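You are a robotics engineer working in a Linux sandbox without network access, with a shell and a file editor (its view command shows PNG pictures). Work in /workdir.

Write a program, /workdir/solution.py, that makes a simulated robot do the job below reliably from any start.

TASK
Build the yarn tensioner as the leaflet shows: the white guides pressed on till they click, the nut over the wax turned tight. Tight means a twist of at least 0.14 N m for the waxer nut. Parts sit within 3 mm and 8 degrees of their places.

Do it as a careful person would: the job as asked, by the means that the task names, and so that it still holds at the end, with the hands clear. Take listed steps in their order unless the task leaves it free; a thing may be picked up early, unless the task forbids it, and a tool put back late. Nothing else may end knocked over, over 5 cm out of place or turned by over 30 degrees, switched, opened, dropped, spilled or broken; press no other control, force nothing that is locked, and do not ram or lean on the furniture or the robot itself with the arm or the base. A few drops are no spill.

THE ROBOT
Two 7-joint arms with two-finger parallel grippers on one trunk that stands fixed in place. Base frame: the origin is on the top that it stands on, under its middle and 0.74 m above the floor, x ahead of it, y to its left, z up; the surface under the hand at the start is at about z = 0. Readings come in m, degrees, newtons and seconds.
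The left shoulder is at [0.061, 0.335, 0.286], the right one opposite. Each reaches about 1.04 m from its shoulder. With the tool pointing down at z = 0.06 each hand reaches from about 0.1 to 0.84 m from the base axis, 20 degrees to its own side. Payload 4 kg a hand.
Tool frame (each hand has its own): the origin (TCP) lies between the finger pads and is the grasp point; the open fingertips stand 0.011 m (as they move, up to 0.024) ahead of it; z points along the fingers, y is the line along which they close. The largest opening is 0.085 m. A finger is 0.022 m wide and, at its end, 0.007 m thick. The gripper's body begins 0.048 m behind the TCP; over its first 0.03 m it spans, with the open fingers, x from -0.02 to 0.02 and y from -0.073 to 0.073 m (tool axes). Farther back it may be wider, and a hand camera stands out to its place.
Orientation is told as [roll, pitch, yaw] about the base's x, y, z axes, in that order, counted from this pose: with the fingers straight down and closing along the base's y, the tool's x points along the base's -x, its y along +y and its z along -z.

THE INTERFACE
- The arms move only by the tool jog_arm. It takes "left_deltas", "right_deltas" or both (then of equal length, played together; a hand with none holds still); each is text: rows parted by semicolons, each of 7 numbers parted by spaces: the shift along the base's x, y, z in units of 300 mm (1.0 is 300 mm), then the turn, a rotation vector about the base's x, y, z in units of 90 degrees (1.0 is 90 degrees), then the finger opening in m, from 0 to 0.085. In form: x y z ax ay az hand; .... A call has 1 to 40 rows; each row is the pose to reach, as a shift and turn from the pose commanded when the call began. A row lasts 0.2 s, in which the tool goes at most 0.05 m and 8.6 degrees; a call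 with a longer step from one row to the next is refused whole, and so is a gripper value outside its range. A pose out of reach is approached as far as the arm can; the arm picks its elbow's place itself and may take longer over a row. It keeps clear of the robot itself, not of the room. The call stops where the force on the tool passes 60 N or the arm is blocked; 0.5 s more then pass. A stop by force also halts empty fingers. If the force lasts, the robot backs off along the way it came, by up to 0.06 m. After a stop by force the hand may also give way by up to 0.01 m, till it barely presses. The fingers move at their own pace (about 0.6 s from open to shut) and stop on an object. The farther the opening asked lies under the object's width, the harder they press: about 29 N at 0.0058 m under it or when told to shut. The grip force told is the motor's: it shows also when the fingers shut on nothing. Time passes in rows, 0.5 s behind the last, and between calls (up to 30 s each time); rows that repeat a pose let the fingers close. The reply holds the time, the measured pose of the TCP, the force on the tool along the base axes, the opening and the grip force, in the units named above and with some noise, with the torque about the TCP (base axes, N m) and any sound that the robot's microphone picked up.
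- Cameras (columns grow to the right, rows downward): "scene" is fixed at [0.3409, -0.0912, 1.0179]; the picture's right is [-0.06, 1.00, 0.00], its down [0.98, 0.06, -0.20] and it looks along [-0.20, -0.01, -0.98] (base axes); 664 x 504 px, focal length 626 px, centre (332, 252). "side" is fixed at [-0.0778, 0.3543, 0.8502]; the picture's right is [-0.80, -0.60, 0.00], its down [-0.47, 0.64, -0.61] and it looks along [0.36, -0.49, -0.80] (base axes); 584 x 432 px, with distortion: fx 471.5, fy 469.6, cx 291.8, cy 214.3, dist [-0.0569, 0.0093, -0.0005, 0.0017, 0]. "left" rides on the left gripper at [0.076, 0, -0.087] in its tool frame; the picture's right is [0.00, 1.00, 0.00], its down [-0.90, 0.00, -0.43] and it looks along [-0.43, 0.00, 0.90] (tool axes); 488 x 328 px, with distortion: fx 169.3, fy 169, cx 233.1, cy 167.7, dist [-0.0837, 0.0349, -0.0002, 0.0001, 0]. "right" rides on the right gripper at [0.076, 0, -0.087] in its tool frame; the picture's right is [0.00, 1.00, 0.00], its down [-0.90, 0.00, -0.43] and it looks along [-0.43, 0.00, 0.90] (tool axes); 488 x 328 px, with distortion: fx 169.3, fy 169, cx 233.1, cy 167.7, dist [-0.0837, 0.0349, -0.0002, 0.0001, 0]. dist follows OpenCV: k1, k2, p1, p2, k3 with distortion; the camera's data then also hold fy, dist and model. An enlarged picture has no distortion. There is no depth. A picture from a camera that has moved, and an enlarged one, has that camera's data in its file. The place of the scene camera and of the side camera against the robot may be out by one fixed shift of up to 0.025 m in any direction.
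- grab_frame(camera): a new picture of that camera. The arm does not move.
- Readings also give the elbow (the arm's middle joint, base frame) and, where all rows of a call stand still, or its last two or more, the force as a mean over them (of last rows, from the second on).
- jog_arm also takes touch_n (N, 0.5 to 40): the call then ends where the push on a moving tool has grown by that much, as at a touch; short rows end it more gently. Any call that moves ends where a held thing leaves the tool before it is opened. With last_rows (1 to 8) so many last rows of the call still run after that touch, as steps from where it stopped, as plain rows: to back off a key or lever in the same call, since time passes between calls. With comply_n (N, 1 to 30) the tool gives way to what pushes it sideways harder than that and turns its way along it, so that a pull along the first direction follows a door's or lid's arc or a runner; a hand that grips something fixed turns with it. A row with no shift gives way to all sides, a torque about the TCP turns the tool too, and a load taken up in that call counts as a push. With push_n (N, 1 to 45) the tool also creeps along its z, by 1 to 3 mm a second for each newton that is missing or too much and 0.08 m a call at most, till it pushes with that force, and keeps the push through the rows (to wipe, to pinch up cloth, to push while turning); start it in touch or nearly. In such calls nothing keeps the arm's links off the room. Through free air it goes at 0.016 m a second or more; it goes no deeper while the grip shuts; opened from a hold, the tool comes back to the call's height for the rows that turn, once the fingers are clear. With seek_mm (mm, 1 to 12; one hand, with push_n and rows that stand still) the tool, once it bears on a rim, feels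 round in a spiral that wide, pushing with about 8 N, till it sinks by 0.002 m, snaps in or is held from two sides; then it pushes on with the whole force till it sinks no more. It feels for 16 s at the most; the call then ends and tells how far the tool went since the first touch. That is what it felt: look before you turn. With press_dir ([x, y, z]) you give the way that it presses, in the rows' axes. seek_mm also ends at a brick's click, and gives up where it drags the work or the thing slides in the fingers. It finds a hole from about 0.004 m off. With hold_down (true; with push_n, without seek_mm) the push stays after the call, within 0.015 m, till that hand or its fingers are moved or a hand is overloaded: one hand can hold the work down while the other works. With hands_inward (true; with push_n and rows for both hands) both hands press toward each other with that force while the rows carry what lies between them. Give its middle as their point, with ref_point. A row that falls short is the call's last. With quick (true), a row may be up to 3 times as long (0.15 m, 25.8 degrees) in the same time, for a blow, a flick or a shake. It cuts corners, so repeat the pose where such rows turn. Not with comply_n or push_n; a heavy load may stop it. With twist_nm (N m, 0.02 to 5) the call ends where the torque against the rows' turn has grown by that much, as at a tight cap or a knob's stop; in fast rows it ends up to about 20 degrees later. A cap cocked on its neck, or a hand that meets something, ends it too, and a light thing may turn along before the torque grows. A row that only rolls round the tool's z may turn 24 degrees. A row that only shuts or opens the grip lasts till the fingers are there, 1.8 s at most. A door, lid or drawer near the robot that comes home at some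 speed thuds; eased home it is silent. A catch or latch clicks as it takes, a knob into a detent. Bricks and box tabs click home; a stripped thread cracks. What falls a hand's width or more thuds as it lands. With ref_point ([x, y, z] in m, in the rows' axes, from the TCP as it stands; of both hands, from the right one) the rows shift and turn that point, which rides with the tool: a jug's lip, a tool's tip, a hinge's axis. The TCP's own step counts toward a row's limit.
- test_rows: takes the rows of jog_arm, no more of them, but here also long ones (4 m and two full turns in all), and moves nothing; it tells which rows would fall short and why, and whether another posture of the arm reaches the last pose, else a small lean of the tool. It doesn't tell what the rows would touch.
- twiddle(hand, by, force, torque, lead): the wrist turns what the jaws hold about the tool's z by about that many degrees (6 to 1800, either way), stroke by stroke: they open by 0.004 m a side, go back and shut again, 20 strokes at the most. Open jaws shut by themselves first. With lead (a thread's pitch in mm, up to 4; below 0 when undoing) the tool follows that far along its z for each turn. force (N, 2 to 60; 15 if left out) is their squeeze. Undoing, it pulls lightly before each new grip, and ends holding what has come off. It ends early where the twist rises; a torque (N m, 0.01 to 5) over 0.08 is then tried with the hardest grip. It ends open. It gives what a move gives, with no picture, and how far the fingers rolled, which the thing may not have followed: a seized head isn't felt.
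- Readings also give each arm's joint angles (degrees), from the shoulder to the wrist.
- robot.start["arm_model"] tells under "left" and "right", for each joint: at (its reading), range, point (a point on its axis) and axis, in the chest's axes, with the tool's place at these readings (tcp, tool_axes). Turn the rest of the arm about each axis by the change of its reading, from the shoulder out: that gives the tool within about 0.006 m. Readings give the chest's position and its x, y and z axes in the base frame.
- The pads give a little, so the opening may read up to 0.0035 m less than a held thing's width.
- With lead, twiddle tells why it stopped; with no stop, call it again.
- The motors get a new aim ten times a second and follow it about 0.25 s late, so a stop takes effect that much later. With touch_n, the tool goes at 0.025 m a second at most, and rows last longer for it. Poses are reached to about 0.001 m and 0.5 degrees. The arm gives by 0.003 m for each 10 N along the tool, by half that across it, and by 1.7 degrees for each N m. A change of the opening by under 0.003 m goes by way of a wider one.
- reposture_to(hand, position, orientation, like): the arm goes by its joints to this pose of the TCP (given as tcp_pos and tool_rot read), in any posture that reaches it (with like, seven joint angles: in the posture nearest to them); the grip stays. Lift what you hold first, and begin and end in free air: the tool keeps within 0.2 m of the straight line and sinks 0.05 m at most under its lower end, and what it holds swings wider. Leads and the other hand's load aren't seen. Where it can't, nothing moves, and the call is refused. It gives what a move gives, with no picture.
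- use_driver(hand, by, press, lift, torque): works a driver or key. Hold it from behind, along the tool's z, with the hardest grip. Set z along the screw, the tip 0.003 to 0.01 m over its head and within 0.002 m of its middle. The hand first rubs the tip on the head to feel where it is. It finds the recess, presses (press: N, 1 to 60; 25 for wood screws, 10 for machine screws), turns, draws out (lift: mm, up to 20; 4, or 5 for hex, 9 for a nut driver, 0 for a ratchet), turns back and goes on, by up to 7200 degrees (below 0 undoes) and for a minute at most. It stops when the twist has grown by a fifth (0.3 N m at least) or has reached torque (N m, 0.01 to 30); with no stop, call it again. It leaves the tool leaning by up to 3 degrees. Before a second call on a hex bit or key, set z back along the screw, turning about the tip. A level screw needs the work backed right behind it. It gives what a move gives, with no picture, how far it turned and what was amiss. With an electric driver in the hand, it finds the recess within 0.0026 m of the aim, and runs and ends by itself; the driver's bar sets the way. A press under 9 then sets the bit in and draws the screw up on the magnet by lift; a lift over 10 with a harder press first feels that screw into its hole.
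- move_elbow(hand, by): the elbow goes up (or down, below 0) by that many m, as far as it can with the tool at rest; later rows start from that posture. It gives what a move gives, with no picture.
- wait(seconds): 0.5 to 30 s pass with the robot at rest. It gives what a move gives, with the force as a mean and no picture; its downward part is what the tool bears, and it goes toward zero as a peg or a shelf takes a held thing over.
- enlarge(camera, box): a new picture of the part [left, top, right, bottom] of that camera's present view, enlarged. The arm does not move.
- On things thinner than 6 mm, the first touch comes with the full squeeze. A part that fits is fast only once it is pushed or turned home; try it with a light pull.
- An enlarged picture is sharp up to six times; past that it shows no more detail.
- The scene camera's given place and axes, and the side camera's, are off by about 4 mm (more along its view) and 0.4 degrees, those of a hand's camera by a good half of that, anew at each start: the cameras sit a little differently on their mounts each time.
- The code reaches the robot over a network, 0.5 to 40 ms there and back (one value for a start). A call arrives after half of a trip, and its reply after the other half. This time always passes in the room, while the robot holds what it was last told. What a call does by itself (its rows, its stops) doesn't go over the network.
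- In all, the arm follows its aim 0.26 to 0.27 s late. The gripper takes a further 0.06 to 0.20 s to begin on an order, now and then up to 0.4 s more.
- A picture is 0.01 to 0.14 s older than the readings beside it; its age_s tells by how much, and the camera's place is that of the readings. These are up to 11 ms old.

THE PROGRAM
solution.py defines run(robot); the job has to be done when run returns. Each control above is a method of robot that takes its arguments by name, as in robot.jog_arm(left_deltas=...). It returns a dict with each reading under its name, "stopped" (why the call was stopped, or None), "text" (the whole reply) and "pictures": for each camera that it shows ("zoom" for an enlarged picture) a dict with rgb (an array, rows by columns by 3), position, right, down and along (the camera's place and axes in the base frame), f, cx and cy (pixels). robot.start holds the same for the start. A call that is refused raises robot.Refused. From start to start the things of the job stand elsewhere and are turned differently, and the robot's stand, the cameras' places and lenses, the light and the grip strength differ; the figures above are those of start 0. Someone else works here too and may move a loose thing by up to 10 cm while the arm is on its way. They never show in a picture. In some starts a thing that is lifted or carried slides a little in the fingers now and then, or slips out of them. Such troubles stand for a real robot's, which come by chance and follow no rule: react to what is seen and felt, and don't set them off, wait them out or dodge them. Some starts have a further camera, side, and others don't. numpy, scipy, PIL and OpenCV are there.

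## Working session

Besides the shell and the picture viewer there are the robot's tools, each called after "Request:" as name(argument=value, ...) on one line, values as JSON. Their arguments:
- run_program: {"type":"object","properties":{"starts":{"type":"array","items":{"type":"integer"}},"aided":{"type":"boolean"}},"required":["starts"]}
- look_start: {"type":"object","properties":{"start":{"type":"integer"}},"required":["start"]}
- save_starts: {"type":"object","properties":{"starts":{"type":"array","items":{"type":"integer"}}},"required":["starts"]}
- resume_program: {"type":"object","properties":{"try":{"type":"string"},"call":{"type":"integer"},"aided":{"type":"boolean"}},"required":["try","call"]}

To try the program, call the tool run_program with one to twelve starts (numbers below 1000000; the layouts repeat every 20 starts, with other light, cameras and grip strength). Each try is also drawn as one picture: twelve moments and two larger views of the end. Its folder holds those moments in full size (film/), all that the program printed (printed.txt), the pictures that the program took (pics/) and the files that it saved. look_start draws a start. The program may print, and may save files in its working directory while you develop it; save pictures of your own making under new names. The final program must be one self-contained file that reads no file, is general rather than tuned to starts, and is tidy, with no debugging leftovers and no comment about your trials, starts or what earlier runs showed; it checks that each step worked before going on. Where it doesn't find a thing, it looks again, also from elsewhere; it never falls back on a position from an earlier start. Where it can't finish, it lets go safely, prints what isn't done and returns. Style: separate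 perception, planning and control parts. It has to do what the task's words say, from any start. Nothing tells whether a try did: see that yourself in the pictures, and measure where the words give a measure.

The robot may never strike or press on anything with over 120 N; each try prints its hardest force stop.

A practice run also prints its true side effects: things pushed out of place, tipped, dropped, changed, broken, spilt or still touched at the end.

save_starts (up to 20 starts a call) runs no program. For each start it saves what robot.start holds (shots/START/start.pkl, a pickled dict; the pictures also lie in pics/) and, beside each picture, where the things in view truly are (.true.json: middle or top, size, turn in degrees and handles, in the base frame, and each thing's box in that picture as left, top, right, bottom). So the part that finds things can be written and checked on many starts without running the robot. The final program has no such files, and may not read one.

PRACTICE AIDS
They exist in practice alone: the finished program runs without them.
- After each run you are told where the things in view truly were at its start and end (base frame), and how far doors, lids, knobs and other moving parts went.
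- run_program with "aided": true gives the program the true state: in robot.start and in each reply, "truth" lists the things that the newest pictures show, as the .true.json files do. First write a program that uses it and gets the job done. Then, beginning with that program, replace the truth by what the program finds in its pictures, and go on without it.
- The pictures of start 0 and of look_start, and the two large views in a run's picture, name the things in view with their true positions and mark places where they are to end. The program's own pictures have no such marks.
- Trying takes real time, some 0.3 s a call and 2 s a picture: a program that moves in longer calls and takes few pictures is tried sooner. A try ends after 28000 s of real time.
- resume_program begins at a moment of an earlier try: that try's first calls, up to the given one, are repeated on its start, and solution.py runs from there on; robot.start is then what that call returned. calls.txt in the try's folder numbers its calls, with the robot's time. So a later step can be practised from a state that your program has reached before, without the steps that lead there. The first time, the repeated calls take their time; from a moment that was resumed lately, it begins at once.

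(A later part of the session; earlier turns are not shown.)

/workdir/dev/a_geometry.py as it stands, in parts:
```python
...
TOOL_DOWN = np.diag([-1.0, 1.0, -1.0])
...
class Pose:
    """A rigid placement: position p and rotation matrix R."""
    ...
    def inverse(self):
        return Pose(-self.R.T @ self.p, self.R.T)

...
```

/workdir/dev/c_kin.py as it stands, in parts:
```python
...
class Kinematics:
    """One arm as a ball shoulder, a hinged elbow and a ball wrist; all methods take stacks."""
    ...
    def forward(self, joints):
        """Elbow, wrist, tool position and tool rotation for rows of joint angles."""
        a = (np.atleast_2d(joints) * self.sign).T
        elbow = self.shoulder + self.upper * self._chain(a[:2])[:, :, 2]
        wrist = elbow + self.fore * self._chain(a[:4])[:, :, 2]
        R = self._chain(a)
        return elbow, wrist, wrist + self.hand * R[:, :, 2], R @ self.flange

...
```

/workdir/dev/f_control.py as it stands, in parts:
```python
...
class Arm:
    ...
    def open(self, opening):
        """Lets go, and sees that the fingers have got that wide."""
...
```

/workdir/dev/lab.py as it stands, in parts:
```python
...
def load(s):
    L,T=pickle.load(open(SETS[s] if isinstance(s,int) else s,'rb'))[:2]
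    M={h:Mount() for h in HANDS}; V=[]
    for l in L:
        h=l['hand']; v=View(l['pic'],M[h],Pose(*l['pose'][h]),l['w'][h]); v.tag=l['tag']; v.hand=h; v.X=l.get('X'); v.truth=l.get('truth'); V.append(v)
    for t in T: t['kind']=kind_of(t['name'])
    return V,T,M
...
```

```bash
cd /workdir; ls runs/015_start123 runs/015_start138; cut -c1-230 runs/015_start123/log.txt | sed -n '40,200p' | grep -v "fit_bed\|^ *$" | head -130
```

```text
runs/015_start123:
calls.pkl
calls.txt
film.png
log.txt
printed.txt
solution.py

runs/015_start138:
calls.pkl
calls.txt
film.png
log.txt
printed.txt
solution.py
 199.2 #89     = fit_held steel disc<[ 0.4  1.2 18.7] z[-0. -0. -1.] x-0.0>c0.78 
 199.2 #90     > lower  the steel disc on the outer post <[320.   33.7  41.3] z[-0.  0. -1.] x-89.1> 0.0006
 201.0 #92         . jog_arm {'touch_n': 5} [320.   33.4  72.1] F [-0.1, 0.0, 0.1] M [0.01, 0.01, -0.01] R [0.1, 0.0, 90.8]  w 0.04 20.2   
 203.5 #93         . jog_arm {'touch_n': 7} [319.7  33.5  42.1] F [0.2, 0.2, 0.2] M [0.0, 0.0, 0.01] R [0.1, 0.0, 90.8]  w 0.04 20.7   
 207.2 #93     = lower True 
 210.3 #95    > check  the steel disc on the outer post
 213.7 #99     = find_on_post steel disc<[318.7  33.9  22.8] z[-0.  0.  1.] x-89.1>c0.76 
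 213.7 #99    = check steel disc<[318.7  33.9  22.8] z[-0.  0.  1.] x-89.1>c0.76 
 213.7 #99   > look_closely  [400.5  39.7   3.5] 0.4200
 222.0 #104  = look_closely brass cup<[400.1  39.    3.1] z[ 0. -0.  1.] x0.0>c0.75 (4s)
 222.0 #104  > pick  T(left p45 g<[-2.1  7.8 20.1] z[ 0.18 -0.68 -0.71] x-75.0> o47 goal<[475.    4.9  29.6] z[-0.    0.71 -0.71] x-90.0> c6.2)
 258.9 #107   = fit_again <[400.7  37.5   3.4] z[ 0. -0.  1.] x-0.0> 
 261.5 #110      . jog_arm {'touch_n': 4} [398.6  44.3  23.2] F [-0.1, 0.9, -0.1] M [-0.02, -0.01, -0.03] R [0.0, 44.9, 104.8]  w 0.0474 0.1   
 265.2 #111  > lift 
 265.2 #112      . jog_arm {'touch_n': 8} [398.8  45.4  35.1] F [-0.5, -0.2, 0.3] M [-0.01, 0.0, -0.03] R [0.0, 44.8, 104.9]  w 0.0396 18.1   
 267.8 #114   = fit_held brass cup<[-8.8  1.7 19.2] z[ 0.71 -0.   -0.7 ] x-0.3>c0.79 
 267.8 #114  > set_down  [<[475.   25.   21.6] z[ 0. -1. -0.] x-90.0>]
 267.8 #115      . jog_arm {} [476.8   8.9 261.8] F [-0.5, -0.1, 0.2] M [-0.01, -0.03, 0.02] R [5.2, -40.5, 84.0]  w 0.0396 18.2    row 38 (row 38: joint 6 at its end (1 is at the shoulder); short by 0.009 m and 6.0 degrees)
right_tcp_pos: [0.1605, -0.5031, 0.4385]
right_tool_rot: [-0.1, 0.0, 120.0]
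right_ft_force: [0.1, 0.0, 0.3
 277.7 #115   ! set_down the left arm did not get where it was sent
 277.7 #115  > recover 
 277.7 #116      . jog_arm {'touch_n': 1.8} [477.4   8.4 268.3] F [0.0, -0.6, -0.9] M [-0.03, 0.02, 0.0] R [4.5, -40.3, 84.5]  w 0.0396 18.2   
 280.4 #116   = is_held_down False 
 280.4 #116   > put_aside 
 280.4 #116    > set_down  [<[450.    0.    4.9] z[0. 0. 1.] x0.0> <[450.  -75.    4.9] z[0. 0. 1.] x0.0>]
 280.4 #117        . jog_arm {} [477.4   8.4 268.4] F [-0.5, 1.0, 0.0] M [0.01, -0.01, -0.03] R [4.5, -40.3, 84.5]  w 0.0396 17.9   n: row 1 (row 1: joint 6 at its end (1 is at the shoulder); short by 0.024 m and 1.0 degrees)
right_tcp_pos: [0.1606, -0.5031, 0.4385]
right_tool_rot: [-0.1, 0.0, 120.0]
right_ft_force: [0.5, 1.1, -0.
 281.6 #117     ! set_down the left arm did not get where it was sent
 281.6 #118       . jog_arm {'touch_n': 2.5} [476.5   8.6 110.1] F [0.6, -0.7, -0.6] M [0.0, -0.01, -0.01] R [4.5, -40.3, 84.5]  w 0.0396 17.8   
 290.2 #119       . jog_arm {'touch_n': 2.5} [477.3   7.8  26.7] F [-0.2, -0.2, -0.7] M [-0.02, -0.03, 0.02] R [4.5, -40.2, 84.5]  w 0.0392 16.7 stopped in row 23 (left hand): the force on the tool changed by as much as was asked;
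 298.8 #121  > search  [477.3   7.8  26.7]
 314.4 #130   = find_parts  (6s)
 314.4 #130     loose 
              waxer nut<[ 156.5 -422.9    7.3] z[-0. -0.  1.] x-0.0>c0.76 
              wax roll<[ 178.6 -163.5    8.8] z[0. 0. 1.] x-0.0>c0.75 
              wax cover<[ 489.  -261.2   12.3] z[ 0. -0.  1.] x-0.0>c0.69 
              red weight<[505.2 200.8   5.7] z[-0.  0.  1.] x0.0>c0.66 
              steel disc<[438.9 234.8  12.2] z[-0. -0.  1.] x-0.0>c0.65 
              blue weight<[237.6 239.8  19.6] z[ 0. -0.  1.] x0.0>c0.62 
              porcelain guide<[242.9 -97.2  13.9] z[ 0.17 -0.07  0.98] x89.3>c0.58 
              porcelain guide<[  78.4 -225.8   16.3] z[0. 0. 1.] x-0.0>c0.51 
              brass cup<[487.9 106.7   3.4] z[ 0.01 -0.    1.  ] x89.5>c0.67 
              brass cup<[475.9  24.5  18. ] z[0.04 1.   0.  ] x-92.6>c0.52 
   doubt ['[292.9   9.8  36. ]', '[301.2 -14.   28.2]']
 314.4 #130  > look_closely  [475.9  24.5  18. ] 0.4200
 342.9 #139  = look_closely brass cup<[476.1  24.7  18.6] z[-0.04 -1.   -0.  ] x-92.1>c0.64 (24s)
 342.9 #139  > pick  T(right p120 g<[ 13.9   0.  -17.2] z[-0.87 -0.    0.5 ] x-180.0> o56 goal<[443.  -87.   24.1] z[ 0.43  0.75 -0.5 ] x60.0> c9.9)
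 382.4 #143   = fit_again <[477.1  24.3  18.4] z[-0.04 -1.    0.  ] x87.8> 
 384.8 #146      . jog_arm {'touch_n': 4} [478.1  41.8  32.5] F [-0.2, 0.0, 0.3] M [-0.06, 0.04, -0.01] R [0.1, -29.9, -92.1]  w 0.0558 0.0   
 388.2 #147  > lift 
 388.2 #148      . jog_arm {'touch_n': 8} [477.8  41.5  44.4] F [-0.5, -0.3, 0.7] M [-0.01, 0.01, 0.02] R [0.1, -29.8, -92.1]  w 0.0385 16.0   
 390.9 #150   = fit_held brass cup<[-7.7 -0.2 20.9] z[-0.87 -0.    0.49] x179.8>c0.78 
 390.9 #150  > set_down  [<[450.  -75.    6.9] z[-0.  0. -1.] x-120.0>]
 390.9 #150   ! set_down it cannot be set down as it is held
 390.9 #150  > recover 
 390.9 #151      . jog_arm {'touch_n': 1.8} [477.7  41.7  87.4] F [0.9, -0.3, -0.8] M [0.02, 0.0, 0.02] R [0.0, -30.2, -92.0]  w 0.0385 15.7   
 393.7 #151   = is_held_down False 
 393.7 #151   > put_aside 
 395.2 #152    > set_down  [<[450.    0.    4.9] z[0. 0. 1.] x0.0> <[450.  -75.    4.9] z[0. 0. 1.] x0.0>]
 402.9 #155        . jog_arm {'touch_n': 2.5} [449.7 -16.7  32.4] F [-0.1, -0.4, 0.9] M [0.0, -0.02, -0.01] R [0.1, -29.1, 89.9]  w 0.0385 16.3 stopped in row 19 (right hand): the force on the tool changed by as much as was asked;
 412.7 #159  > look_closely  [449.9   0.2  17.9] 0.4200
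 437.1 #170  = look_closely brass cup<[449.8  -0.   17.9] z[ 0.  1. -0.] x90.0>c0.63 (26s)
 437.1 #170  > pick  T(right p120 g<[ 13.9  -0.  -17.2] z[-0.87  0.    0.5 ] x180.0> o56 goal<[ 443.  -112.    24.1] z[ 0.43  0.75 -0.5 ] x60.0> c10.1)
 465.7 #172   = fit_again <[450.    0.5  17.8] z[0. 1. 0.] x-90.0> 
 468.7 #175      . jog_arm {'touch_n': 4} [450.2 -16.5  32.2] F [-1.1, 0.0, 0.6] M [-0.02, -0.02, 0.02] R [-0.1, -30.1, 90.1]  w 0.0561 0.0   
 473.1 #176  > lift 
 473.1 #177      . jog_arm {'touch_n': 8} [450.1 -16.8  44.2] F [-0.5, -1.6, 3.6] M [0.03, -0.09, -0.06] R [-0.1, -30.1, 90.1]  w 0.0368 11.1   
 474.2 #178      . jog_arm {} [451.5 -15.9  65.4] F [0.9, 0.5, 1.9] M [-0.19, 0.06, 0.08] R [-0.3, -30.3, 90.2]  w 0.0312 0.1 stopped in row 3 (right hand): the held thing left the tool; the commanded pose is now the measured one 
 475.3 #178   ! lift the brass cup has left the right fingers
 475.3 #178  > recover 
 478.2 #180  UPSET the brass cup on the outer post
 478.2 #180  > fill  the brass cup on the outer post
 478.2 #180   > search  [451.5 -15.9  65.4]
 489.4 #187    = find_parts  (10s)
 489.4 #187      loose 
              waxer nut<[ 156.5 -422.9    7.3] z[-0. -0.  1.] x-0.0>c0.76 
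              wax roll<[ 178.6 -163.5    8.8] z[0. 0. 1.] x-0.0>c0.75 
              wax cover<[ 489.  -261.2   12.3] z[ 0. -0.  1.] x-0.0>c0.69 
              red weight<[505.2 200.8   5.7] z[-0.  0.  1.] x0.0>c0.66 
              steel disc<[438.9 234.8  12.2] z[-0. -0.  1.] x-0.0>c0.65 
              blue weight<[237.6 239.8  19.6] z[ 0. -0.  1.] x0.0>c0.62 
              porcelain guide<[242.9 -97.2  13.9] z[ 0.17 -0.07  0.98] x89.3>c0.58 
              porcelain guide<[  78.4 -225.8   16.3] z[0. 0. 1.] x-0.0>c0.51 
              brass cup<[487.9 106.7   3.4] z[ 0.01 -0.    1.  ] x89.5>c0.67 
              brass cup<[447.7   1.3  17.8] z[-0.16  0.99  0.  ] x-81.0>c0.61 
   doubt ['[293.9  25.3  32.4]', '[294.3  -7.3  32.2]']
 489.4 #187   > look_closely  [447.7   1.3  17.8] 0.4200
 522.8 #195   = look_closely brass cup<[447.7   1.4  18.5] z[-0.16  0.99 -0.  ] x99.5>c0.67 (28s)
 522.8 #195   = plan_fitting T(right p45 g<[ 8.1  0.  20.1] z[-0.71 -0.   -0.71] x-180.0> o56 goal<[313.4  39.3  54. ] z[ 0.51 -0.49 -0.71] x-44.0> c8.2) 
 522.8 #195   > pick  T(right p45 g<[ 8.1  0.  20.1] z[-0.71 -0.   -0.71] x-180.0> o56 goal<[313.4  39.3  54. ] z[ 0.51 -0.49 -0.71] x-44.0> c8.2)
 550.7 #197    = fit_again <[448.   -0.   18.4] z[-0.17  0.99 -0.  ] x99.5> 
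 553.1 #200       . jog_arm {'touch_n': 4} [444.4  19.5  26.3] F [0.1, 0.7, -0.3] M [-0.04, -0.02, -0.01] R [-0.3, -45.2, -80.5]  w 0.0564 0.0   
 556.8 #201   > lift 
 556.8 #202       . jog_arm {'touch_n': 8} [444.7  19.4  37.3] F [-0.2, 0.0, -0.1] M [-0.01, 0.0, 0.0] R [0.2, -44.8, -80.7]  w 0.0394 17.6   
 559.4 #204    = fit_held brass cup<[-8.4 -0.5 19.1] z[ 0.72  0.   -0.69] x0.3>c0.80 
 559.4 #204   > thread  the brass cup on the outer post
 576.5 #210    = fit_held brass cup<[-9.2 -0.3 19.4] z[ 0.72 -0.   -0.69] x0.3>c0.82 
 576.5 #211    > lower  the brass cup on the outer post <[320.3  27.6  52.6] z[-0.02  0.72 -0.69] x90.8> 0.0006
 578.4 #213        . jog_arm {'touch_n': 5} [319.9  27.4  80.1] F [-0.1, -1.2, -0.2] M [0.0, -0.03, -0.01] R [-0.4, 46.7, -89.3]  w 0.0391 17.7   
 581.0 #214        . jog_arm {'touch_n': 7} [319.9  27.3  53. ] F [1.0, 0.1, 0.6] M [-0.04, -0.03, -0.01] R [-0.3, 46.7, -89.3]  w 0.0391 17.1   
 584.3 #214    = lower True 
 587.2 #216   > check  the brass cup on the outer post
 594.4 #221    = find_on_post brass cup<[320.4  33.8  31.9] z[-0.  0.  1.] x-89.1>c0.72 
 594.4 #221   = check brass cup<[320.4  33.8  31.9] z[-0.  0.  1.] x-89.1>c0.72 
 594.4 #221  > look_closely  [505.2 200.8   5.7] 0.4200
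 616.9 #228  = look_closely red weight<[504.7 200.5   5.9] z[0. 0. 1.] x-0.0>c0.72 (8s)
 616.9 #228  > pick  T(left p32 g<[ -6.3 -10.9  20. ] z[ 0.26  0.46 -0.85] x-120.0> o38 goal<[435.9 -60.9  25.4] z[ 0.6  -0.6  -0.53] x-45.0> c4.7)
 642.4 #230   = fit_again <[505.7 201.7   5.5] z[-0.  0.  1.] x0.0> 
 645.4 #233      . jog_arm {'touch_n': 4} [499.4 190.8  25.2] F [0.0, -0.6, -0.3] M [0.0, 0.02, 0.03] R [0.0, -32.2, 59.9]  w 0.0382 0.1   
 648.9 #234  > lift 
 648.9 #235      . jog_arm {'touch_n': 8} [499.5 191.   37.5] F [0.1, -0.2, 0.1] M [0.01, 0.01, -0.02] R [0.1, -32.2, 60.0]  w 0.0207 18.1   
 651.6 #237   = fit_held red weight<[ 0.4  0.9 24. ] z[-0.53  0.   -0.85] x-0.1>c0.78 
 651.6 #237  > set_down  [<[450.  -75.   12.8] z[-0.71  0.71 -0.  ] x-141.1>]
 651.6 #238      . jog_arm {} [475.  129.5  91.1] F [-0.1, -0.7, -0.1] M [0.08, -0.09, 0.01] R [-8.3, -19.4, 68.3]  w 0.0147 0.0 stopped in row 9 (left hand): the held thing left the tool; the commanded pose is now the measured on
 654.5 #238   ! set_down the red weight has left the left fingers
 654.5 #238  > recover 
 657.0 #240  > search  [475.  129.5  91.1]
 667.3 #247   = find_parts  (9s)
 667.3 #247     loose 
              waxer nut<[ 156.5 -422.9    7.3] z[-0. -0.  1.] x-0.0>c0.76 
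              wax roll<[ 178.6 -163.5    8.8] z[0. 0. 1.] x-0.0>c0.75 
              wax cover<[ 489.  -261.2   12.3] z[ 0. -0.  1.] x-0.0>c0.69 
              steel disc<[438.9 234.8  12.2] z[-0. -0.  1.] x-0.0>c0.65 
              blue weight<[237.6 239.8  19.6] z[ 0. -0.  1.] x0.0>c0.62 
              porcelain guide<[242.9 -97.2  13.9] z[ 0.17 -0.07  0.98] x89.3>c0.58 
              porcelain guide<[  78.4 -225.8   16.3] z[0. 0. 1.] x-0.0>c0.51 
```

```bash
cd /workdir; cat tmp/t19.py; cat dev/b_parts.py
```

```text
import os; os.environ['PARTS']='a_geometry b_shapes b_parts d_view d_find c_kin e_plan'
exec(open('/workdir/dev/lab.py').read())
import json
def truth_scene(s):
    T=json.load(open(glob.glob(f'shots/{s}/pics/*scene.true.json')[0])); T=T if isinstance(T,list) else T['things']
    if s in SETS: T=pickle.load(open(SETS[s],'rb'))[1]
    for t in T: t['kind']=kind_of(t['name'])
    sc=scene_of(T)
    for t in T:
        if t['kind'] not in KN: continue
        k=KN[t['kind']]; c=np.array(t['centre'])
        if t['tilt']==0: P=Pose(c,turn(UP,t['yaw']))
        else:
            Ps=[Pose(c,frame_about(turn(UP,a)@turn([0,1,0],t['tilt'])@UP)) for a in range(0,360,10)]
            P=min(Ps,key=lambda P:abs(sc.resting(k,P).p[2]-c[2]))
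            if t['tilt']==90: P=Pose(c,frame_about(heading(t['yaw']+AZ)))
            if s in SETS:
                V,_,M=load(s)
                for h in HANDS: learn_bench_colour([v for v in V if v.hand==h and v.tag=='survey'])
                vs=[v for v in V if v.tag==t['name'] and np.linalg.norm(v.X-t['centre'])<.002] or [v for v in V if v.tag=='survey']
                e=examine(c,vs,sc,[k],3)
                if e: P=Pose(c,e.pose.R)
                if t['tilt']>60: print('  lying',s,t['kind'],c,P.axis,t['yaw'],e and round(e.credibility,2),[b.local(c) for b in sc.boards])
        sc.loose.append(Part(k,P))
    st=pickle.load(open(f'shots/{s}/start.pkl','rb'))
    K={h:Kinematics(st['arm_model'][h],st['chest position']) for h in HANDS}
    import types; return sc,planners_for({h:types.SimpleNamespace(kinematics=K[h],hindrances=[]) for h in HANDS},sc)
AZ=0
if __name__=='__main__':
  for s in map(int,sys.argv[1:]):
    sc,pl=truth_scene(s); active='right'; out=[]; t0=time.time()
    for seat in STEPS:
        c=[p for p in sc.loose if p.kind is seat.kind]
        if not c: out.append('none'); sc.built.append(seat); continue
        part=min(c,key=lambda p:np.linalg.norm(p.pose.p-(sc.bed@seat.pose).p)); t1=time.time()
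        tr=plan_fitting(pl,part,seat,active); tag=''
        if not tr: tr=plan_relay(pl,part,seat,active); tag='RELAY'
        if tr:
            active=tr.hand; P=pl[active]; g=part.pose@tr.grasp; w=part.kind.width
            r1=P.route(P.park,before(HOVER)(g),tr.opening); sc.loose.remove(part)
            r2=P.route(g.shifted(UP*LIFT),tr.goal.shifted(UP*(seat.travel+SIGHTING)),w,tr.load)
            out.append('' if tr.cost<3 and r1 and r2 and not tag else f"{tag}{NK[seat.kind]}:{active[0]} {tr.cost:.1f}"+(f" p{angle_between(tr.grasp.axis,-UP):.0f}" if angle_between(tr.grasp.axis,-UP)>1 else '')+('' if r1 else ' NOROUTE1')+('' if r2 else ' NOROUTE2')+(f' {time.time()-t1:.0f}s' if time.time()-t1>5 else ''))
        else: out.append(f'FAIL {NK[seat.kind]} {part.pose.p} {tilt_of(part.pose):.0f} {time.time()-t1:.0f}s'); sc.loose.remove(part)
        sc.built.append(seat)
    print(s,round(time.time()-t0),' | '.join(o for o in out if o),flush=True)


# ======================================================================================
# The things of the job
# ======================================================================================

@dataclass(frozen=True, eq=False)
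class Kind:
    """A sort of part. Its frame lies in its middle, with z pointing up once it is in place.

    colour holds the mean and the spread of its lightness, redness and blueness against the bench;
    band is the stretch of its axis (mm) that is full width, for the pads to hold; mouth is the
    height (mm) at which its hole begins."""
    name: str
    outline: list
    colour: tuple
    band: tuple
    mouth: float
    reversible: bool = False
    plain: tuple = ()

    @cached_property
    def body(self):
        return Lathe(self.outline, plain=self.plain)

    @cached_property
    def shape(self):
        return Shape(self.body, spacing=1.5 if self.body.radius > 15 * MM else 1.0)

    @cached_property
    def skin(self):
        """Points that cover the part's surface."""
        corners = self.body.outline
        section = np.concatenate([
            np.linspace(a, b, int(np.linalg.norm(b - a) / (4 * MM)) + 1, endpoint=False)
            for a, b in zip(corners, np.roll(corners, -1, axis=0))])
        around = heading(np.arange(0, 360, 15))
        return (section[:, :1, None] * around + section[:, 1:, None] * UP).reshape(-1, 3)

    @property
    def width(self):
        return 2 * self.body.radius


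def ring(radius, height, bore, mouth, chamfer):
    """The outline of a ring that is alike at both ends."""
    h, lead = height / 2, mouth - bore
    half = [(bore, h - lead), (mouth, h), (radius - chamfer, h), (radius, h - chamfer)]
    return [(r, -z) for r, z in half] + half[::-1]


BRASS = ((-0.1, 0.17, -0.37), (0.35, 0.05, 0.11))
GUIDE = Kind("porcelain guide",
             [(3.3, -17), (4.2, -18), (8.8, -18), (9, -3), (7.3, -1.5), (6.7, 0.5), (7.3, 2.5),
              (9, 4), (9, 14.5), (8.4, 16.5), (6.8, 17.7), (5, 18), (0, 18), (0, -3), (3.3, -3)],
             ((0.33, 0.02, -0.01), (0.2, 0.03, 0.035)), (-17, 14.5), -18,
             plain=(4, 5, 6, 7, 8, 9, 10, 11, 14))
CUP = Kind("brass cup",
           [(3.55, -3.9), (4.15, -5), (19.1, -5), (19.95, -3.9), (19.85, 5), (17.9, 5),
            (17.9, -2.3), (4.2, -2.3), (3.55, -3.1)], BRASS, (-4, 5), -5)
DISC = Kind("steel disc", [(r, -z) for r, z in CUP.outline[::-1]],
            ((0.23, 0.0, 0.04), (0.27, 0.035, 0.045)), (-5, 4), 2.3)
RED = Kind("red weight", ring(11, 15, 3.55, 4.4, 0.4),
           ((-0.2, 0.53, 0.0), (0.22, 0.12, 0.04)), (-7, 7), -7.5, reversible=True)
BLUE = Kind("blue weight", ring(11, 23, 3.55, 4.4, 0.4),
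            ((-0.2, -0.15, 0.35), (0.22, 0.04, 0.07)), (-11, 11), -11.5, reversible=True)
WAX = Kind("wax roll", [(0, -9), (18.2, -9), (19, -8), (19, 8), (18.2, 9), (0, 9)],
           ((0.2, 0.09, -0.35), (0.25, 0.04, 0.07)), (-8, 8), -9, reversible=True)
COVER = Kind("wax cover", ring(17, 10, 6.75, 7.7, 0.45),
             ((-0.48, 0.01, 0.05), (0.15, 0.025, 0.03)), (-4.5, 4.5), -5, reversible=True)
NUT = Kind("waxer nut", [(3.45, -6.3), (4.3, -7.5), (8, -7.5), (8, -3), (12.95, -3), (12.95, 7.5),
                         (4.3, 7.5), (3.45, 6.3)], BRASS, (-3, 7.5), -7.5)
KINDS = (GUIDE, DISC, CUP, RED, BLUE, WAX, COVER, NUT)
FASTENED = (GUIDE, NUT)
WAX_HOLE = Shape(*(Block((-half, half), (-half, half), (z, z))
                   for half, z in ((5.8, 9.0), (4.85, 8.0))), spacing=0.5)

# The bed's frame lies on the bench under its middle, with x toward the waxer; sizes in mm.
PLATE = 16.0
FAR_PIN, OUTER_POST, MIDDLE_POST, WAXER, NEAR_PIN = -121.05, -62.1, 3.0, 67.1, 122.1
PIN_TIP, POST_TIP, STUD_TIP = 35.0, 64.0, 61.5


def round_post(x, boss, tip):
    return (Lathe([(0, PLATE), (11, PLATE), (11, boss), (0, boss)], x),
            Lathe([(0, boss), (3, boss), (3, tip - 3), (1.2, tip), (0, tip)], x, plain=(1, 2)))


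BED = Shape(Block((-139.6, 139.6), (-39.8, 39.8), (2, 13.6), 0.3),
            Block((-70.1, 10.1), (-35.7, -26.3), (16.3, 16.3), 2.0),
            *round_post(FAR_PIN, 20, PIN_TIP), *round_post(NEAR_PIN, 20, PIN_TIP),
            *round_post(OUTER_POST, 27, POST_TIP), *round_post(MIDDLE_POST, 27, POST_TIP),
            Lathe([(0, PLATE), (16, PLATE), (16, 26.8), (0, 26.8)], WAXER),
            Block((WAXER - 4.5, WAXER + 4.5), (-4.5, 4.5), (26.8, 53)),
            Lathe([(0, 53), (2.8, 53), (2.8, 60), (2, STUD_TIP), (0, STUD_TIP)], WAXER,
                  plain=(1, 2)), spacing=3.0)
BED_PLATE = Block((-140, 140), (-40, 40), (0, PLATE))
BOARD = Block((-90, 90), (-125, 125), (0, 9))
BED_COLOUR = ((-0.32, -0.11, -0.01), (0.15, 0.04, 0.03))
BOARD_COLOUR = ((-0.09, -0.08, 0.12), (0.2, 0.03, 0.035))
PAPER_COLOUR = ((0.55, 0.02, 0.01), (0.2, 0.04, 0.04))


@dataclass(frozen=True, eq=False)
class Seat:
    """The place of a part on the bed: its middle, and the tip of the post it goes over (mm)."""
    kind: Kind
    where: str
    x: float
    height: float
    tip: float

    def __str__(self):
        return f"the {self.kind.name} on the {self.where}"

    @property
    def pose(self):
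        return Pose(np.array([self.x, 0, self.height]) * MM, np.eye(3))

    @cached_property
    def solid(self):
        return Lathe([(r, z + self.height) for r, z in self.kind.outline], self.x, self.kind.plain)

    @property
    def travel(self):
        """How far the part goes down from where its hole meets the tip."""
        return (self.tip - self.height - self.kind.mouth) * MM


STEPS = (Seat(GUIDE, "pin by the outer post", FAR_PIN, 38.0, PIN_TIP),
         Seat(GUIDE, "pin by the waxer", NEAR_PIN, 38.0, PIN_TIP),
         Seat(DISC, "outer post", OUTER_POST, 24.7, POST_TIP),
         Seat(DISC, "middle post", MIDDLE_POST, 24.7, POST_TIP),
         Seat(CUP, "outer post", OUTER_POST, 34.7, POST_TIP),
         Seat(CUP, "middle post", MIDDLE_POST, 34.7, POST_TIP),
         Seat(RED, "outer post", OUTER_POST, 39.9, POST_TIP),
         Seat(BLUE, "middle post", MIDDLE_POST, 43.9, POST_TIP),
         Seat(WAX, "square post", WAXER, 36.0, STUD_TIP),
         Seat(COVER, "square post", WAXER, 50.0, STUD_TIP),
         Seat(NUT, "waxer's stud", WAXER, 62.5, STUD_TIP))

# The leaflet's frame lies in the middle of its lower edge, with y away from the robot.
LEAFLET_HEM = Block((-210, 210), (0, 10), (0, 0))
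LEAFLET_LEAN = Pose(np.zeros(3), turn([1, 0, 0], -28))
LEAFLET = Block((-215, 215), (0, 250), (0, 305))
WALLS = (Block((216, 999), (-999, 999), (0, 999)), Block((-999, 999), (-999, -630), (0, 999)),
         Block((-34, 999), (-999, 999), (740, 999)))
BENCH = Block((-999, 1999), (-1999, 1999), (-99, 0))
MAST = (Lathe([(0, 0), (52, 0), (52, 80), (0, 80)]), Block((-40, 72), (-32, 32), (70, 115)),
        Lathe([(0, 0), (30, 0), (30, 1100), (0, 1100)]))
ARM_FOOT = Lathe([(0, 0), (52, 0), (52, 335), (0, 335)])

HAND_BODY = (Block((-36, 36), (-38, 38), (-135, -80)), Block((30, 105), (-16, 16), (-125, -80)),
             Block((0, 92), (-50, 50), (-162, -133)))
PALM = np.outer([-0.09, -0.13], UP)
OPEN = 0.085


def fingertip(opening):
    """How far the fingertips stand ahead of the TCP."""
    return np.interp(opening, [0.02, 0.04, 0.06, OPEN], [0.0239, 0.0224, 0.0187, 0.0109])


def finger_blocks(opening):
    """The pads, the fingers and their linkage in the tool frame."""
    gap, tip = opening / 2 / MM, fingertip(opening) / MM
    parts = [(11, gap, gap + 7.5, tip - 38, tip), (8, gap + 7, gap + 15, tip - 40, tip - 4),
             (20, gap, gap + 31, tip - 62, tip - 40), (20, 0, 58 + 0.36 * gap, -95, tip - 62)]
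    return [Block((-x, x), (side * inner, side * outer), (back, front))
            for x, inner, outer, back, front in parts for side in (-1, 1)]


def clearance(obstacles, clouds, radii=0.0, enough=0.03):
    """How far each cloud of balls stays from the obstacles, told up to enough.

    Obstacles are (solid, pose, gap) triples; their gaps are counted as part of them."""
    middles = clouds.mean(axis=1)
    sizes = np.max(np.linalg.norm(clouds - middles[:, None], axis=2) + radii, axis=1)
    least = np.zeros(len(clouds)) + enough
    for solid, pose, gap in obstacles:
        near = solid.distance(pose.local(middles)) - sizes - gap < least
        if near.any():
            distances = solid.distance(pose.local(clouds[near])) - radii - gap
            least[near] = np.minimum(least[near], distances.min(axis=1))
    return least


@dataclass(eq=False)
class Part:
    """A part at a pose; credibility tells, from 0 to about 1, how well pictures bore it out."""
    kind: Kind
    pose: Pose
    credibility: float = 0.0

    @property
    def skin(self):
        return self.pose.apply(self.kind.skin)

    @property
    def endwise(self):
        """For a part given in the tool frame: whether the pads bear on its ends."""
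        return abs(self.pose.axis[1]) > 0.7

    @property
    def span(self):
        """For a part given in the tool frame: how wide it is between the pads."""
        return 2 * self.kind.body.top if self.endwise else self.kind.width

    def overlaps(self, other):
        core = self.pose.apply(0.6 * self.kind.skin)
        return other.kind.body.distance(other.pose.local(core)).min() < 0


@dataclass
class Scene:
    """What is known of the bench: where things lie, and which seats of the bed are filled."""
    feet: list
    leaflet: Pose = None
    bed: Pose = None
    boards: list = field(default_factory=list)
    loose: list = field(default_factory=list)
    built: list = field(default_factory=list)
    failed_grasps: list = field(default_factory=list)

    def missing(self, kind):
        """How many parts of a kind are neither built in nor known to lie somewhere."""
        return (sum(seat.kind is kind for seat in STEPS)
                - sum(thing.kind is kind for thing in self.built + self.loose))

    def on_bench(self, points):
        """Whether points lie over the bench and clear of its back wall, as far as is known."""
        ahead, aside = (points[..., i] - self.leaflet.p[i] if self.leaflet else 0 for i in (0, 1))
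        return (points[..., 0] > -0.04) & (ahead < 0.18) & (np.abs(aside) < 0.65)

    def slabs(self):
        return [(BOARD, pose) for pose in self.boards] + [(BED_PLATE, self.bed)] * bool(self.bed)

    def resting(self, kind, pose):
        """The pose raised or lowered till the part just touches the bench, a board or the bed."""
        skin = pose.apply(0.98 * kind.skin)
        ground = np.zeros(len(skin))
        for block, at in self.slabs():
            over = np.all(np.abs(at.local(skin)[:, :2]) < block.half[:2], axis=1)
            ground[over] = np.maximum(ground[over], block.high[2])
        return pose.shifted(UP * np.max(ground - skin[:, 2]))

    def room(self):
        """The obstacles that are large and never move."""
        solids = [(solid, IDENTITY) for solid in MAST] + [(ARM_FOOT, at) for at in self.feet]
        if self.leaflet:
            solids += [(LEAFLET, self.leaflet @ LEAFLET_LEAN)]
            solids += [(wall, IDENTITY.shifted(self.leaflet.p)) for wall in WALLS]
        return [(solid, pose, 10 * MM) for solid, pose in solids]

    def ground(self):
        return [(solid, pose, 1.3 * MM) for solid, pose in [(BENCH, IDENTITY)] + self.slabs()]

    def bed_shape(self, but=None):
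        """The bed with what has been built on it."""
        return Shape(*BED.solids, *(seat.solid for seat in self.built if seat is not but),
                     spacing=BED.spacing / MM)

    def screens(self, but=None):
        """What may hide a part from a camera, as (shape, pose) pairs."""
        return [(self.bed_shape(but), self.bed)]

    def obstacles(self, but=None):
        posts = self.bed_shape().solids[2:] if self.bed else ()
        return (self.room() + self.ground() + [(solid, self.bed, 1.0 * MM) for solid in posts]
                + [(part.kind.body, part.pose, 2.5 * MM) for part in self.loose if part is not but])
```

```bash
cd /workdir; cat dev/c_kin.py; cat dev/lab.py | head -45; cat dev/replay.py
```

```text
# ======================================================================================
# Planning
# ======================================================================================

ROW_TURN, TRAVEL_STEP, CARRY_STEP = 7.5, 0.04, 0.025
YAW_STEP, LONGEST_STROKE = 15, 10
PITCHES = (0, 12, -12, 22, -22, 32, -32, 45, -45, 60, -60, 75, 90, 105, 120, -120, 135, -135,
           148, -148, 158, -158, 180)
LET_GO_PLAY = 9 * MM
HOVER, LIFT, SIGHTING = 0.055, 0.05, 0.04
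ROUTE_GAPS = (14 * MM, 7 * MM, 3 * MM)
LINK_RADIUS, KEEP_OUT, HINDRANCE_SIZE = 45 * MM, 18 * MM, 30 * MM
LEVER = np.repeat([1, 0.1], 3)  # weighs a shift against a turn
STEEPEST_TILT = 66
SLACK = 2 * MM
LEAST_MARGINS = np.array([10, 5, 10, 2, 10, 4, 25])
EASY_MARGINS = np.array([30, 25, 30, 10, 30, 20, 70])


class Kinematics:
    """One arm as a ball shoulder, a hinged elbow and a ball wrist; all methods take stacks."""

    def __init__(self, model, chest):
        placed, points, axes = Pose(np.array(chest, float), np.eye(3)), [], []
        for point, axis, reading in zip(model["point"], model["axis"], model["at"]):
            points.append(placed.apply(point))
            axes.append(placed.R @ axis)
            R = turn(axis, -reading)
            placed = placed @ Pose(point - R @ point, R)
        heights = [points[1][2], points[3][2], points[5][2], placed.apply(model["tcp"])[2]]
        self.upper, self.fore, self.hand = np.diff(heights)
        self.shoulder = np.array([*points[0][:2], heights[0]])
        self.sign = np.sign([axis[1] + axis[2] for axis in axes])
        self.limits = np.array(model["range"], float)
        self.limits[4] = -90, 90  # Beyond this, inverse() turns the wrist over.
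        self.flange = placed.R @ np.array(model["tool_axes"]).T

    @staticmethod
    def _chain(angles):
        R = np.eye(3)
        for i, angle in enumerate(angles):
            R = R @ turn([0, 1, 0] if i % 2 else UP, angle)
        return R

    def forward(self, joints):
        """Elbow, wrist, tool position and tool rotation for rows of joint angles."""
        a = (np.atleast_2d(joints) * self.sign).T
        elbow = self.shoulder + self.upper * self._chain(a[:2])[:, :, 2]
        wrist = elbow + self.fore * self._chain(a[:4])[:, :, 2]
        R = self._chain(a)
        return elbow, wrist, wrist + self.hand * R[:, :, 2], R @ self.flange

    def inverse(self, p, R, swivel=0.0):
        """Joint angles with the elbow up, swung out by swivel; NaN where out of reach."""
        p, R = np.reshape(p, (-1, 3)), np.reshape(R, (-1, 3, 3))
        span = p - self.hand * R[:, :, 2] - self.shoulder
        length, along = np.linalg.norm(span, axis=1), unit(span)
        bend = (length ** 2 - self.upper ** 2 - self.fore ** 2) / (2 * self.upper * self.fore)
        lift = np.arccos(np.clip((self.upper ** 2 + length ** 2 - self.fore ** 2)
                                 / (2 * self.upper * length), -1, 1))[:, None]
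        above = unit(UP - along * along[:, 2:])
        swing = np.reshape(np.radians(swivel), (-1, 1))
        out = np.cos(swing) * above + np.sin(swing) * np.cross(along, above)
        upper = np.cos(lift) * along + np.sin(lift) * out
        a1, a2 = self._aim(upper, along)
        fore = np.einsum("nij,ni->nj", self._chain([a1, a2]), span - self.upper * upper)
        a3 = np.degrees(np.arctan2(fore[:, 1], fore[:, 0]))
        a4 = np.degrees(np.arccos(np.clip(bend, -1, 1)))
        rest = np.swapaxes(self._chain([a1, a2, a3, a4]), 1, 2) @ R @ self.flange.T
        a5, a6 = self._aim(rest[:, :, 2], np.array([[1.0, 0, 0]]))
        rest = np.swapaxes(self._chain([a5, a6]), 1, 2) @ rest
        a7 = np.degrees(np.arctan2(rest[:, 1, 0], rest[:, 0, 0]))
        joints = np.column_stack([a1, a2, a3, a4, a5, a6, a7]) * self.sign
        joints[np.abs(bend) > 1] = np.nan
        return joints

    @staticmethod
    def _aim(direction, ahead):
        """Pan and tilt that point a z axis along direction, panning toward ahead."""
        side = np.where(np.sum(direction[:, :2] * ahead[:, :2], axis=1) < 0, -1.0, 1.0)
        return (np.degrees(np.arctan2(side * direction[:, 1], side * direction[:, 0])),
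                side * np.degrees(np.arccos(np.clip(direction[:, 2], -1, 1))))

    def margin(self, joints):
        """Each joint's distance from its nearer limit, negative where out of reach."""
        gaps = np.minimum(joints - self.limits[:, 0], self.limits[:, 1] - joints)
        return np.nan_to_num(gaps, nan=-180.0)

import sys, pickle, time, glob, os
for _f in os.environ.get('PARTS','a_geometry b_shapes b_parts d_view d_find').split():
    if os.path.exists(f'/workdir/dev/{_f}.py'): exec(compile(open(f'/workdir/dev/{_f}.py').read(),_f,'exec'))
np.set_printoptions(precision=2,suppress=True,linewidth=190)
def mont(ims,n,path,scale=1):
    H=max(i.shape[0] for i in ims);W=max(i.shape[1] for i in ims)
    ims=[cv2.copyMakeBorder(i,0,H-i.shape[0],0,W-i.shape[1],0) for i in ims]
    while len(ims)%n: ims.append(np.zeros_like(ims[0]))
    m=np.vstack([np.hstack(ims[k:k+n]) for k in range(0,len(ims),n)])
    if scale!=1: m=cv2.resize(m,None,fx=scale,fy=scale,interpolation=cv2.INTER_AREA if scale<1 else cv2.INTER_CUBIC)
    cv2.imwrite(path,m[...,::-1])
SETS={int(p.split('start')[1].split('/')[0]):p for p in glob.glob('/workdir/runs/00[56]_start*/log.pkl')}
NAME={'steel':'disc','brass':'cup','red':'red','blue':'blue','wax roll':'wax','wax cover':'cover','porcelain':'guide','waxer nut':'nut','tensioner bed':'bed','tensioner leaflet':'leaflet','waxer parts':'board','disc board':'board'}
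def kind_of(n): return next((v for k,v in NAME.items() if n.startswith(k)),n)
def load(s):
    L,T=pickle.load(open(SETS[s] if isinstance(s,int) else s,'rb'))[:2]
    M={h:Mount() for h in HANDS}; V=[]
    for l in L:
        h=l['hand']; v=View(l['pic'],M[h],Pose(*l['pose'][h]),l['w'][h]); v.tag=l['tag']; v.hand=h; v.X=l.get('X'); v.truth=l.get('truth'); V.append(v)
    for t in T: t['kind']=kind_of(t['name'])
    return V,T,M
def bed_truth(T):
    t=[t for t in T if t['kind']=='bed'][0]; return Pose(np.array([*t['centre'][:2],0.]),turn(UP,t['yaw']))
def overlay(v,items,k=2,crop=None,gain=1.0):
    im=cv2.convertScaleAbs(cv2.resize(v.rgb,None,fx=k,fy=k,interpolation=cv2.INTER_CUBIC),alpha=gain)
    for shape,pose in items:
        P=pose.apply(shape.edges(pose.local(v.camera.p))[0]); P=P[v.sees(P)]
        for u in (v.project(P)+.5)*k-.5: cv2.circle(im,tuple(int(x*16) for x in u),12,(255,0,255),-1,cv2.LINE_AA,4)
    if crop is not None:
        X,r=crop; u=(v.project(X)+.5)*k; r=int(r/v.pixel_size(X)*k)
        im=cv2.getRectSubPix(im,(2*r,2*r),(float(u[0]),float(u[1])))
    return im
FLAT=lambda s=10,a=3: leeway((s,s,.01),(.01,.01,a))
KN=dict(guide=GUIDE,disc=DISC,cup=CUP,red=RED,blue=BLUE,wax=WAX,cover=COVER,nut=NUT); NK={v:k for k,v in KN.items()}; SHAPES={k:v.shape for k,v in KN.items()}
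def yaw_of(P): return np.degrees(np.arctan2(P.R[1,0],P.R[0,0]))
def tilt_of(P): return angle_between(P.axis,UP)
def scene_of(T,parts=False):
    sc=Scene([IDENTITY.shifted([.06,y,0]) for y in(.33,-.33)])
    flat=lambda t:Pose(np.array([*t['centre'][:2],0.]),turn(UP,t['yaw']))
    sc.boards=[flat(t) for t in T if t['kind']=='board']; sc.bed=bed_truth(T)
    L=flat([t for t in T if t['kind']=='leaflet'][0]); sc.leaflet=L.shifted(L.R@[0,-.096,0])
    return sc
"""python dev/replay.py RUNDIR [upto]: replays logged replies through the present code (or the run's own with OWN=1)"""
import sys,pickle,os,cv2,numpy as np
class Done(BaseException): pass
class Fake:
    class Refused(Exception): pass
    def __init__(s,d,upto=10**9): s.start,s.log=pickle.load(open(d+'/calls.pkl','rb')); s.i=0; s.upto=upto
    def __getattr__(s,name):
        def call(**k):
            if s.i>=min(len(s.log),s.upto): raise Done('end')
            n,kk,r=s.log[s.i]
            if n!=name: raise Done(f'diverged at {s.i}: {name} vs {n}')
            s.i+=1
            if isinstance(r,str): raise s.Refused(r)
            r=dict(r); r['pictures']={c:{**p,'rgb':cv2.imdecode(p['rgb'],1)} for c,p in r['pictures'].items()}
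            return r
        return call
def replay(d,upto=10**9,own=False,hook=None):
    G={}; exec(compile(open(d+'/solution.py' if own else '/workdir/solution.py').read(),'solution.py','exec'),G)
    if hook: hook(G)
    try: G['run'](Fake(d,upto),os.environ.get('RLOG','/workdir/tmp/replay.txt'))
    except Done as e: print(e)
    return G
if __name__=='__main__': replay(sys.argv[1],int(sys.argv[2]) if len(sys.argv)>2 else 10**9,bool(os.environ.get('OWN')))
```

```bash
cd /workdir; (timeout 560 python tmp/t19.py 0 1 2 3 4 5 6 7 8 9 > tmp/o0.txt 2>&1 &) ; timeout 560 python tmp/t19.py 10 11 12 13 14 15 16 17 18 19 > tmp/o1.txt 2>&1; sleep 15; grep -v lying tmp/o0.txt tmp/o1.txt -h
```

```text
0 48 RELAYguide:r 4.5 p60 32s | disc:r 4.7 p12 | RELAYcup:r 10.8 p135 12s | nut:r 3.7 p12
1 6 guide:r 3.0 p32
2 22 RELAYguide:r 4.5 p60 15s | disc:l 4.7 p22 | blue:r 6.0 p120 | cover:r 3.7 p12
3 5 guide:l 3.1 p12 | nut:r 5.2 p22
4 9 red:l 5.2 p12 | nut:r 3.3
5 4 wax:l 3.2 p12
6 17 disc:l 4.5 p12 | red:l 3.2 | wax:r 3.2 p22 7s | cover:r 4.6 p22 | nut:l 4.4
7 10 disc:l 4.8 p12 | red:l 3.1 | blue:r 3.3 p12 | wax:r 3.6 p22 | cover:r 4.8 p22 | nut:r 4.9 p22
8 8 disc:r 4.2 p12 | red:r 4.2 p12 | nut:r 3.7 p12
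9 12 RELAYguide:r 4.6 p75 6s | disc:r 3.3 | wax:l 3.4 p12 | nut:r 3.7 p12
10 12 guide:r 3.2 p32 | disc:l 4.4 p12 | cup:r 5.3 p22 | red:r 3.9 p12 | wax:r 4.9 p32
11 5 guide:l 3.6 p22 | disc:l 4.0 p12 | cover:l 6.3 p32 | nut:l 3.3
12 5 disc:r 5.3 p22 | cup:l 4.5 p12
13 10 guide:r 3.0 p22 | disc:l 3.5 | cover:r 4.5 p22 | nut:r 5.2 p22
14 10 cover:r 4.1 p12 | nut:r 5.4 p32
15 7 disc:r 3.3 | disc:l 3.5 | nut:r 3.8
16 32 guide:r 4.1 p45 16s | red:l 4.0 p12 | nut:l 5.4 p22
17 22 RELAYguide:r 7.3 p75 11s | cup:r 3.2 | cup:l 4.8 p32 | nut:l 4.0
18 16 RELAYguide:r 5.7 p75 10s
19 6 disc:l 3.1
```

```bash
cd /workdir; cat > tmp/t70.py <<'E'
import os; os.environ['PARTS']='a_geometry b_shapes b_parts d_view d_find c_kin e_plan'
exec(open('/workdir/dev/lab.py').read())
st,L=pickle.load(open(f'runs/{sys.argv[1]}/calls.pkl','rb')); h=sys.argv[2]
K=Kinematics(st['arm_model'][h],st['chest position']); print(K.limits.T)
for i in range(int(sys.argv[3]),int(sys.argv[4])):
    n,k,r=L[i]
    if isinstance(r,str): continue
    P=Pose(np.array(r[h+'_tcp_pos']),Rotation.from_euler('xyz',r[h+'_tool_rot'],degrees=True).as_matrix()@TOOL_DOWN)
    q=K.inverse(P.p,P.R); print(i+1,n,P.p,np.array(r[h+'_joint angles']),q[0],np.linalg.norm(K.forward(q)[0][0]-r[h+'_elbow']).round(3))
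E
python tmp/t70.py 015_start123 left 103 121
```

```text
[[-175. -126. -175.    2.  -90. -117. -175.]
 [ 175.  126.  175.  145.   90.  117.  175.]]Traceback (most recent call last):
  File "/workdir/tmp/t70.py", line 8, in <module>
    P=Pose(np.array(r[h+'_tcp_pos']),Rotation.from_euler('xyz',r[h+'_tool_rot'],degrees=True).as_matrix()@TOOL_DOWN)
                    ~^^^^^^^^^^^^^^
KeyError: 'left_tcp_pos'
```

```bash
cd /workdir; for s in 137 138; do echo == $s; cat runs/015_start$s/printed.txt | head; grep -n "> pick\|!\|UPSET\|> fill\|check .*c0\|> set_down" runs/015_start$s/log.txt | cut -c1-200; done
```

```text
== 137
1705, in call
    reply = getattr(self.robot, name)(**arguments)
  File "solution.py", line 2495, in call
    if _STRESS and _tm.time() - _T0 > 3300: raise TimeoutError('real time is up')
                                            ^^^^^^^^^^^^^^^^^^^^^^^^^^^^^^^^^^^^^
TimeoutError: real time is up

built 3 real 3329 cpu 551
28: 165.9 #75   > pick  T(left p120 g<[ 18.9  -0.  -14.5] z[-0.87  0.    0.5 ] x180.0> o34 goal<[390.6 -16.4  34.1] z[ 0.43  0.75 -0.5 ] x60.0> c8.8)
34: 201.3 #84   > set_down  [<[400.    0.   19.6] z[-0.  0. -1.] x-120.0>]
38: 239.0 #100  UPSET the porcelain guide on the pin by the outer post
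39: 239.0 #100  > fill  the porcelain guide on the pin by the outer post
47: 265.7 #108    > pick  T(left p120 g<[ -4.9 -18.3 -14.5] z[0.22 0.84 0.5 ] x75.0> o34 goal<[360.2  39.8  29.7] z[-0.35  0.35 -0.87] x-45.0> c8.8)
53: 314.3 #118    > set_down  [<[350.   50.   10.8] z[-0.71  0.71  0.  ] x-141.4>]
58: 358.3 #134   > pick  T(right p45 g<[17.4 -0.  17.7] z[-0.71  0.   -0.71] x-0.0> o34 goal<[332.5 -39.5  56.8] z[-0.5  -0.5  -0.71] x45.3> c5.4)
81: 425.5 #168   = check porcelain guide<[319.2 -52.5  39.5] z[0.01 0.01 1.  ] x-179.9>c0.77 
84: 453.9 #178  > pick  T(left p45 g<[ 2.9  7.5 20.1] z[-0.26 -0.66 -0.71] x-111.2> o56 goal<[400.   29.9  29.6] z[-0.    0.71 -0.71] x-90.0> c5.5)
90: 501.0 #188  > set_down  [<[400.   50.   21.6] z[ 0. -1. -0.] x-90.0>]
94: 543.5 #205  > pick  T(left p120 g<[ 13.4  -3.6 -17.2] z[-0.84  0.22  0.5 ] x165.0> o56 goal<[ 375.  -161.1   33.1] z[ 0.   -0.87 -0.5 ] x-90.0> c10.0)
100: 574.4 #214  > set_down  [<[ 375.  -175.    15.9] z[-0.  0. -1.] x90.0>]
104: 627.0 #232  UPSET the steel disc on the middle post
105: 627.0 #232  > fill  the steel disc on the middle post
115: 675.9 #243    > pick  T(left p135 g<[ -0.   -8.1 -20.1] z[0.   0.71 0.71] x90.0> o56 goal<[400.    4.9  29.6] z[ 0.    0.71 -0.71] x-90.0> c11.0)
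121: 731.2 #254    > set_down  [<[400.   25.   21.6] z[0. 1. 0.] x160.8>]
130: 786.0 #272    > pick  T(right p60 g<[13.9  0.  17.2] z[-0.87 -0.   -0.5 ] x-180.0> o56 goal<[363.   93.   24.1] z[ 0.75  0.43 -0.5 ] x30.0> c6.3)
137: 831.8 #283    > set_down  [<[375.  100.    6.9] z[0. 0. 1.] x30.0>]
142: 865.9 #296   > pick  T(right p0 g<[ 0.   0.  18.9] z[ 0.  0. -1.] x30.0> o56 goal<[194.8 -52.7  45.5] z[-0. -0. -1.] x0.1> c2.5)
159: 900.2 #319   = check steel disc<[194.7 -53.2  25.6] z[-0.01  0.    1.  ] x-179.9>c0.81 
160: 900.2 #319  > fill  the brass cup on the middle post
164: 912.2 #324   > pick  T(right p0 g<[ 0.   0.  18.9] z[ 0.  0. -1.] x15.0> o56 goal<[195.3 -53.3  55.3] z[-0. -0. -1.] x0.1> c3.2)
181: 960.5 #349   = check brass cup<[194.7 -53.7  35.1] z[ 0.01 -0.    1.  ] x-179.9>c0.80 
184: 968.8 #353  > pick  T(right p45 g<[ -0.  -15.3  15.3] z[ 0.    0.71 -0.71] x90.0> o38 goal<[364.2  85.8  28.1] z[ 0.5  -0.5  -0.71] x135.0> c4.8)
193:    if i != 5: _upset(self, STEPS[i])
== 138
upset: it cannot be set down as it is held
1705, in call
    reply = getattr(self.robot, name)(**arguments)
  File "solution.py", line 2495, in call
    if _STRESS and _tm.time() - _T0 > 3300: raise TimeoutError('real time is up')
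                                            ^^^^^^^^^^^^^^^^^^^^^^^^^^^^^^^^^^^^^
TimeoutError: real time is up

built 0 real 3651 cpu 847
28: 137.5 #70   > pick  T(right p45 g<[11.8  3.1 16.2] z[-0.68 -0.18 -0.71] x15.0> o54 goal<[300.   58.8  32.8] z[-0.    0.71 -0.71] x90.0> c4.8)
34: 188.7 #81   > set_down  [<[300.   75.   20.6] z[ 0. -1. -0.] x-0.0>]
35: 188.7 #81    ! set_down it cannot be set down as it is held
40: 193.4 #83     > set_down  [<[200.    0.    8.8] z[0. 0. 1.] x0.0> <[275.   50.    8.8] z[0. 0. 1.] x0.0>]
44: 215.7 #96   > pick  T(right p32 g<[-1.7  6.4 17.5] z[ 0.14 -0.51 -0.85] x105.0> o54 goal<[325.   82.5  27.2] z[-0.    0.85 -0.53] x90.0> c3.8)
53:    if i != 5: _upset(self, STEPS[i])
```

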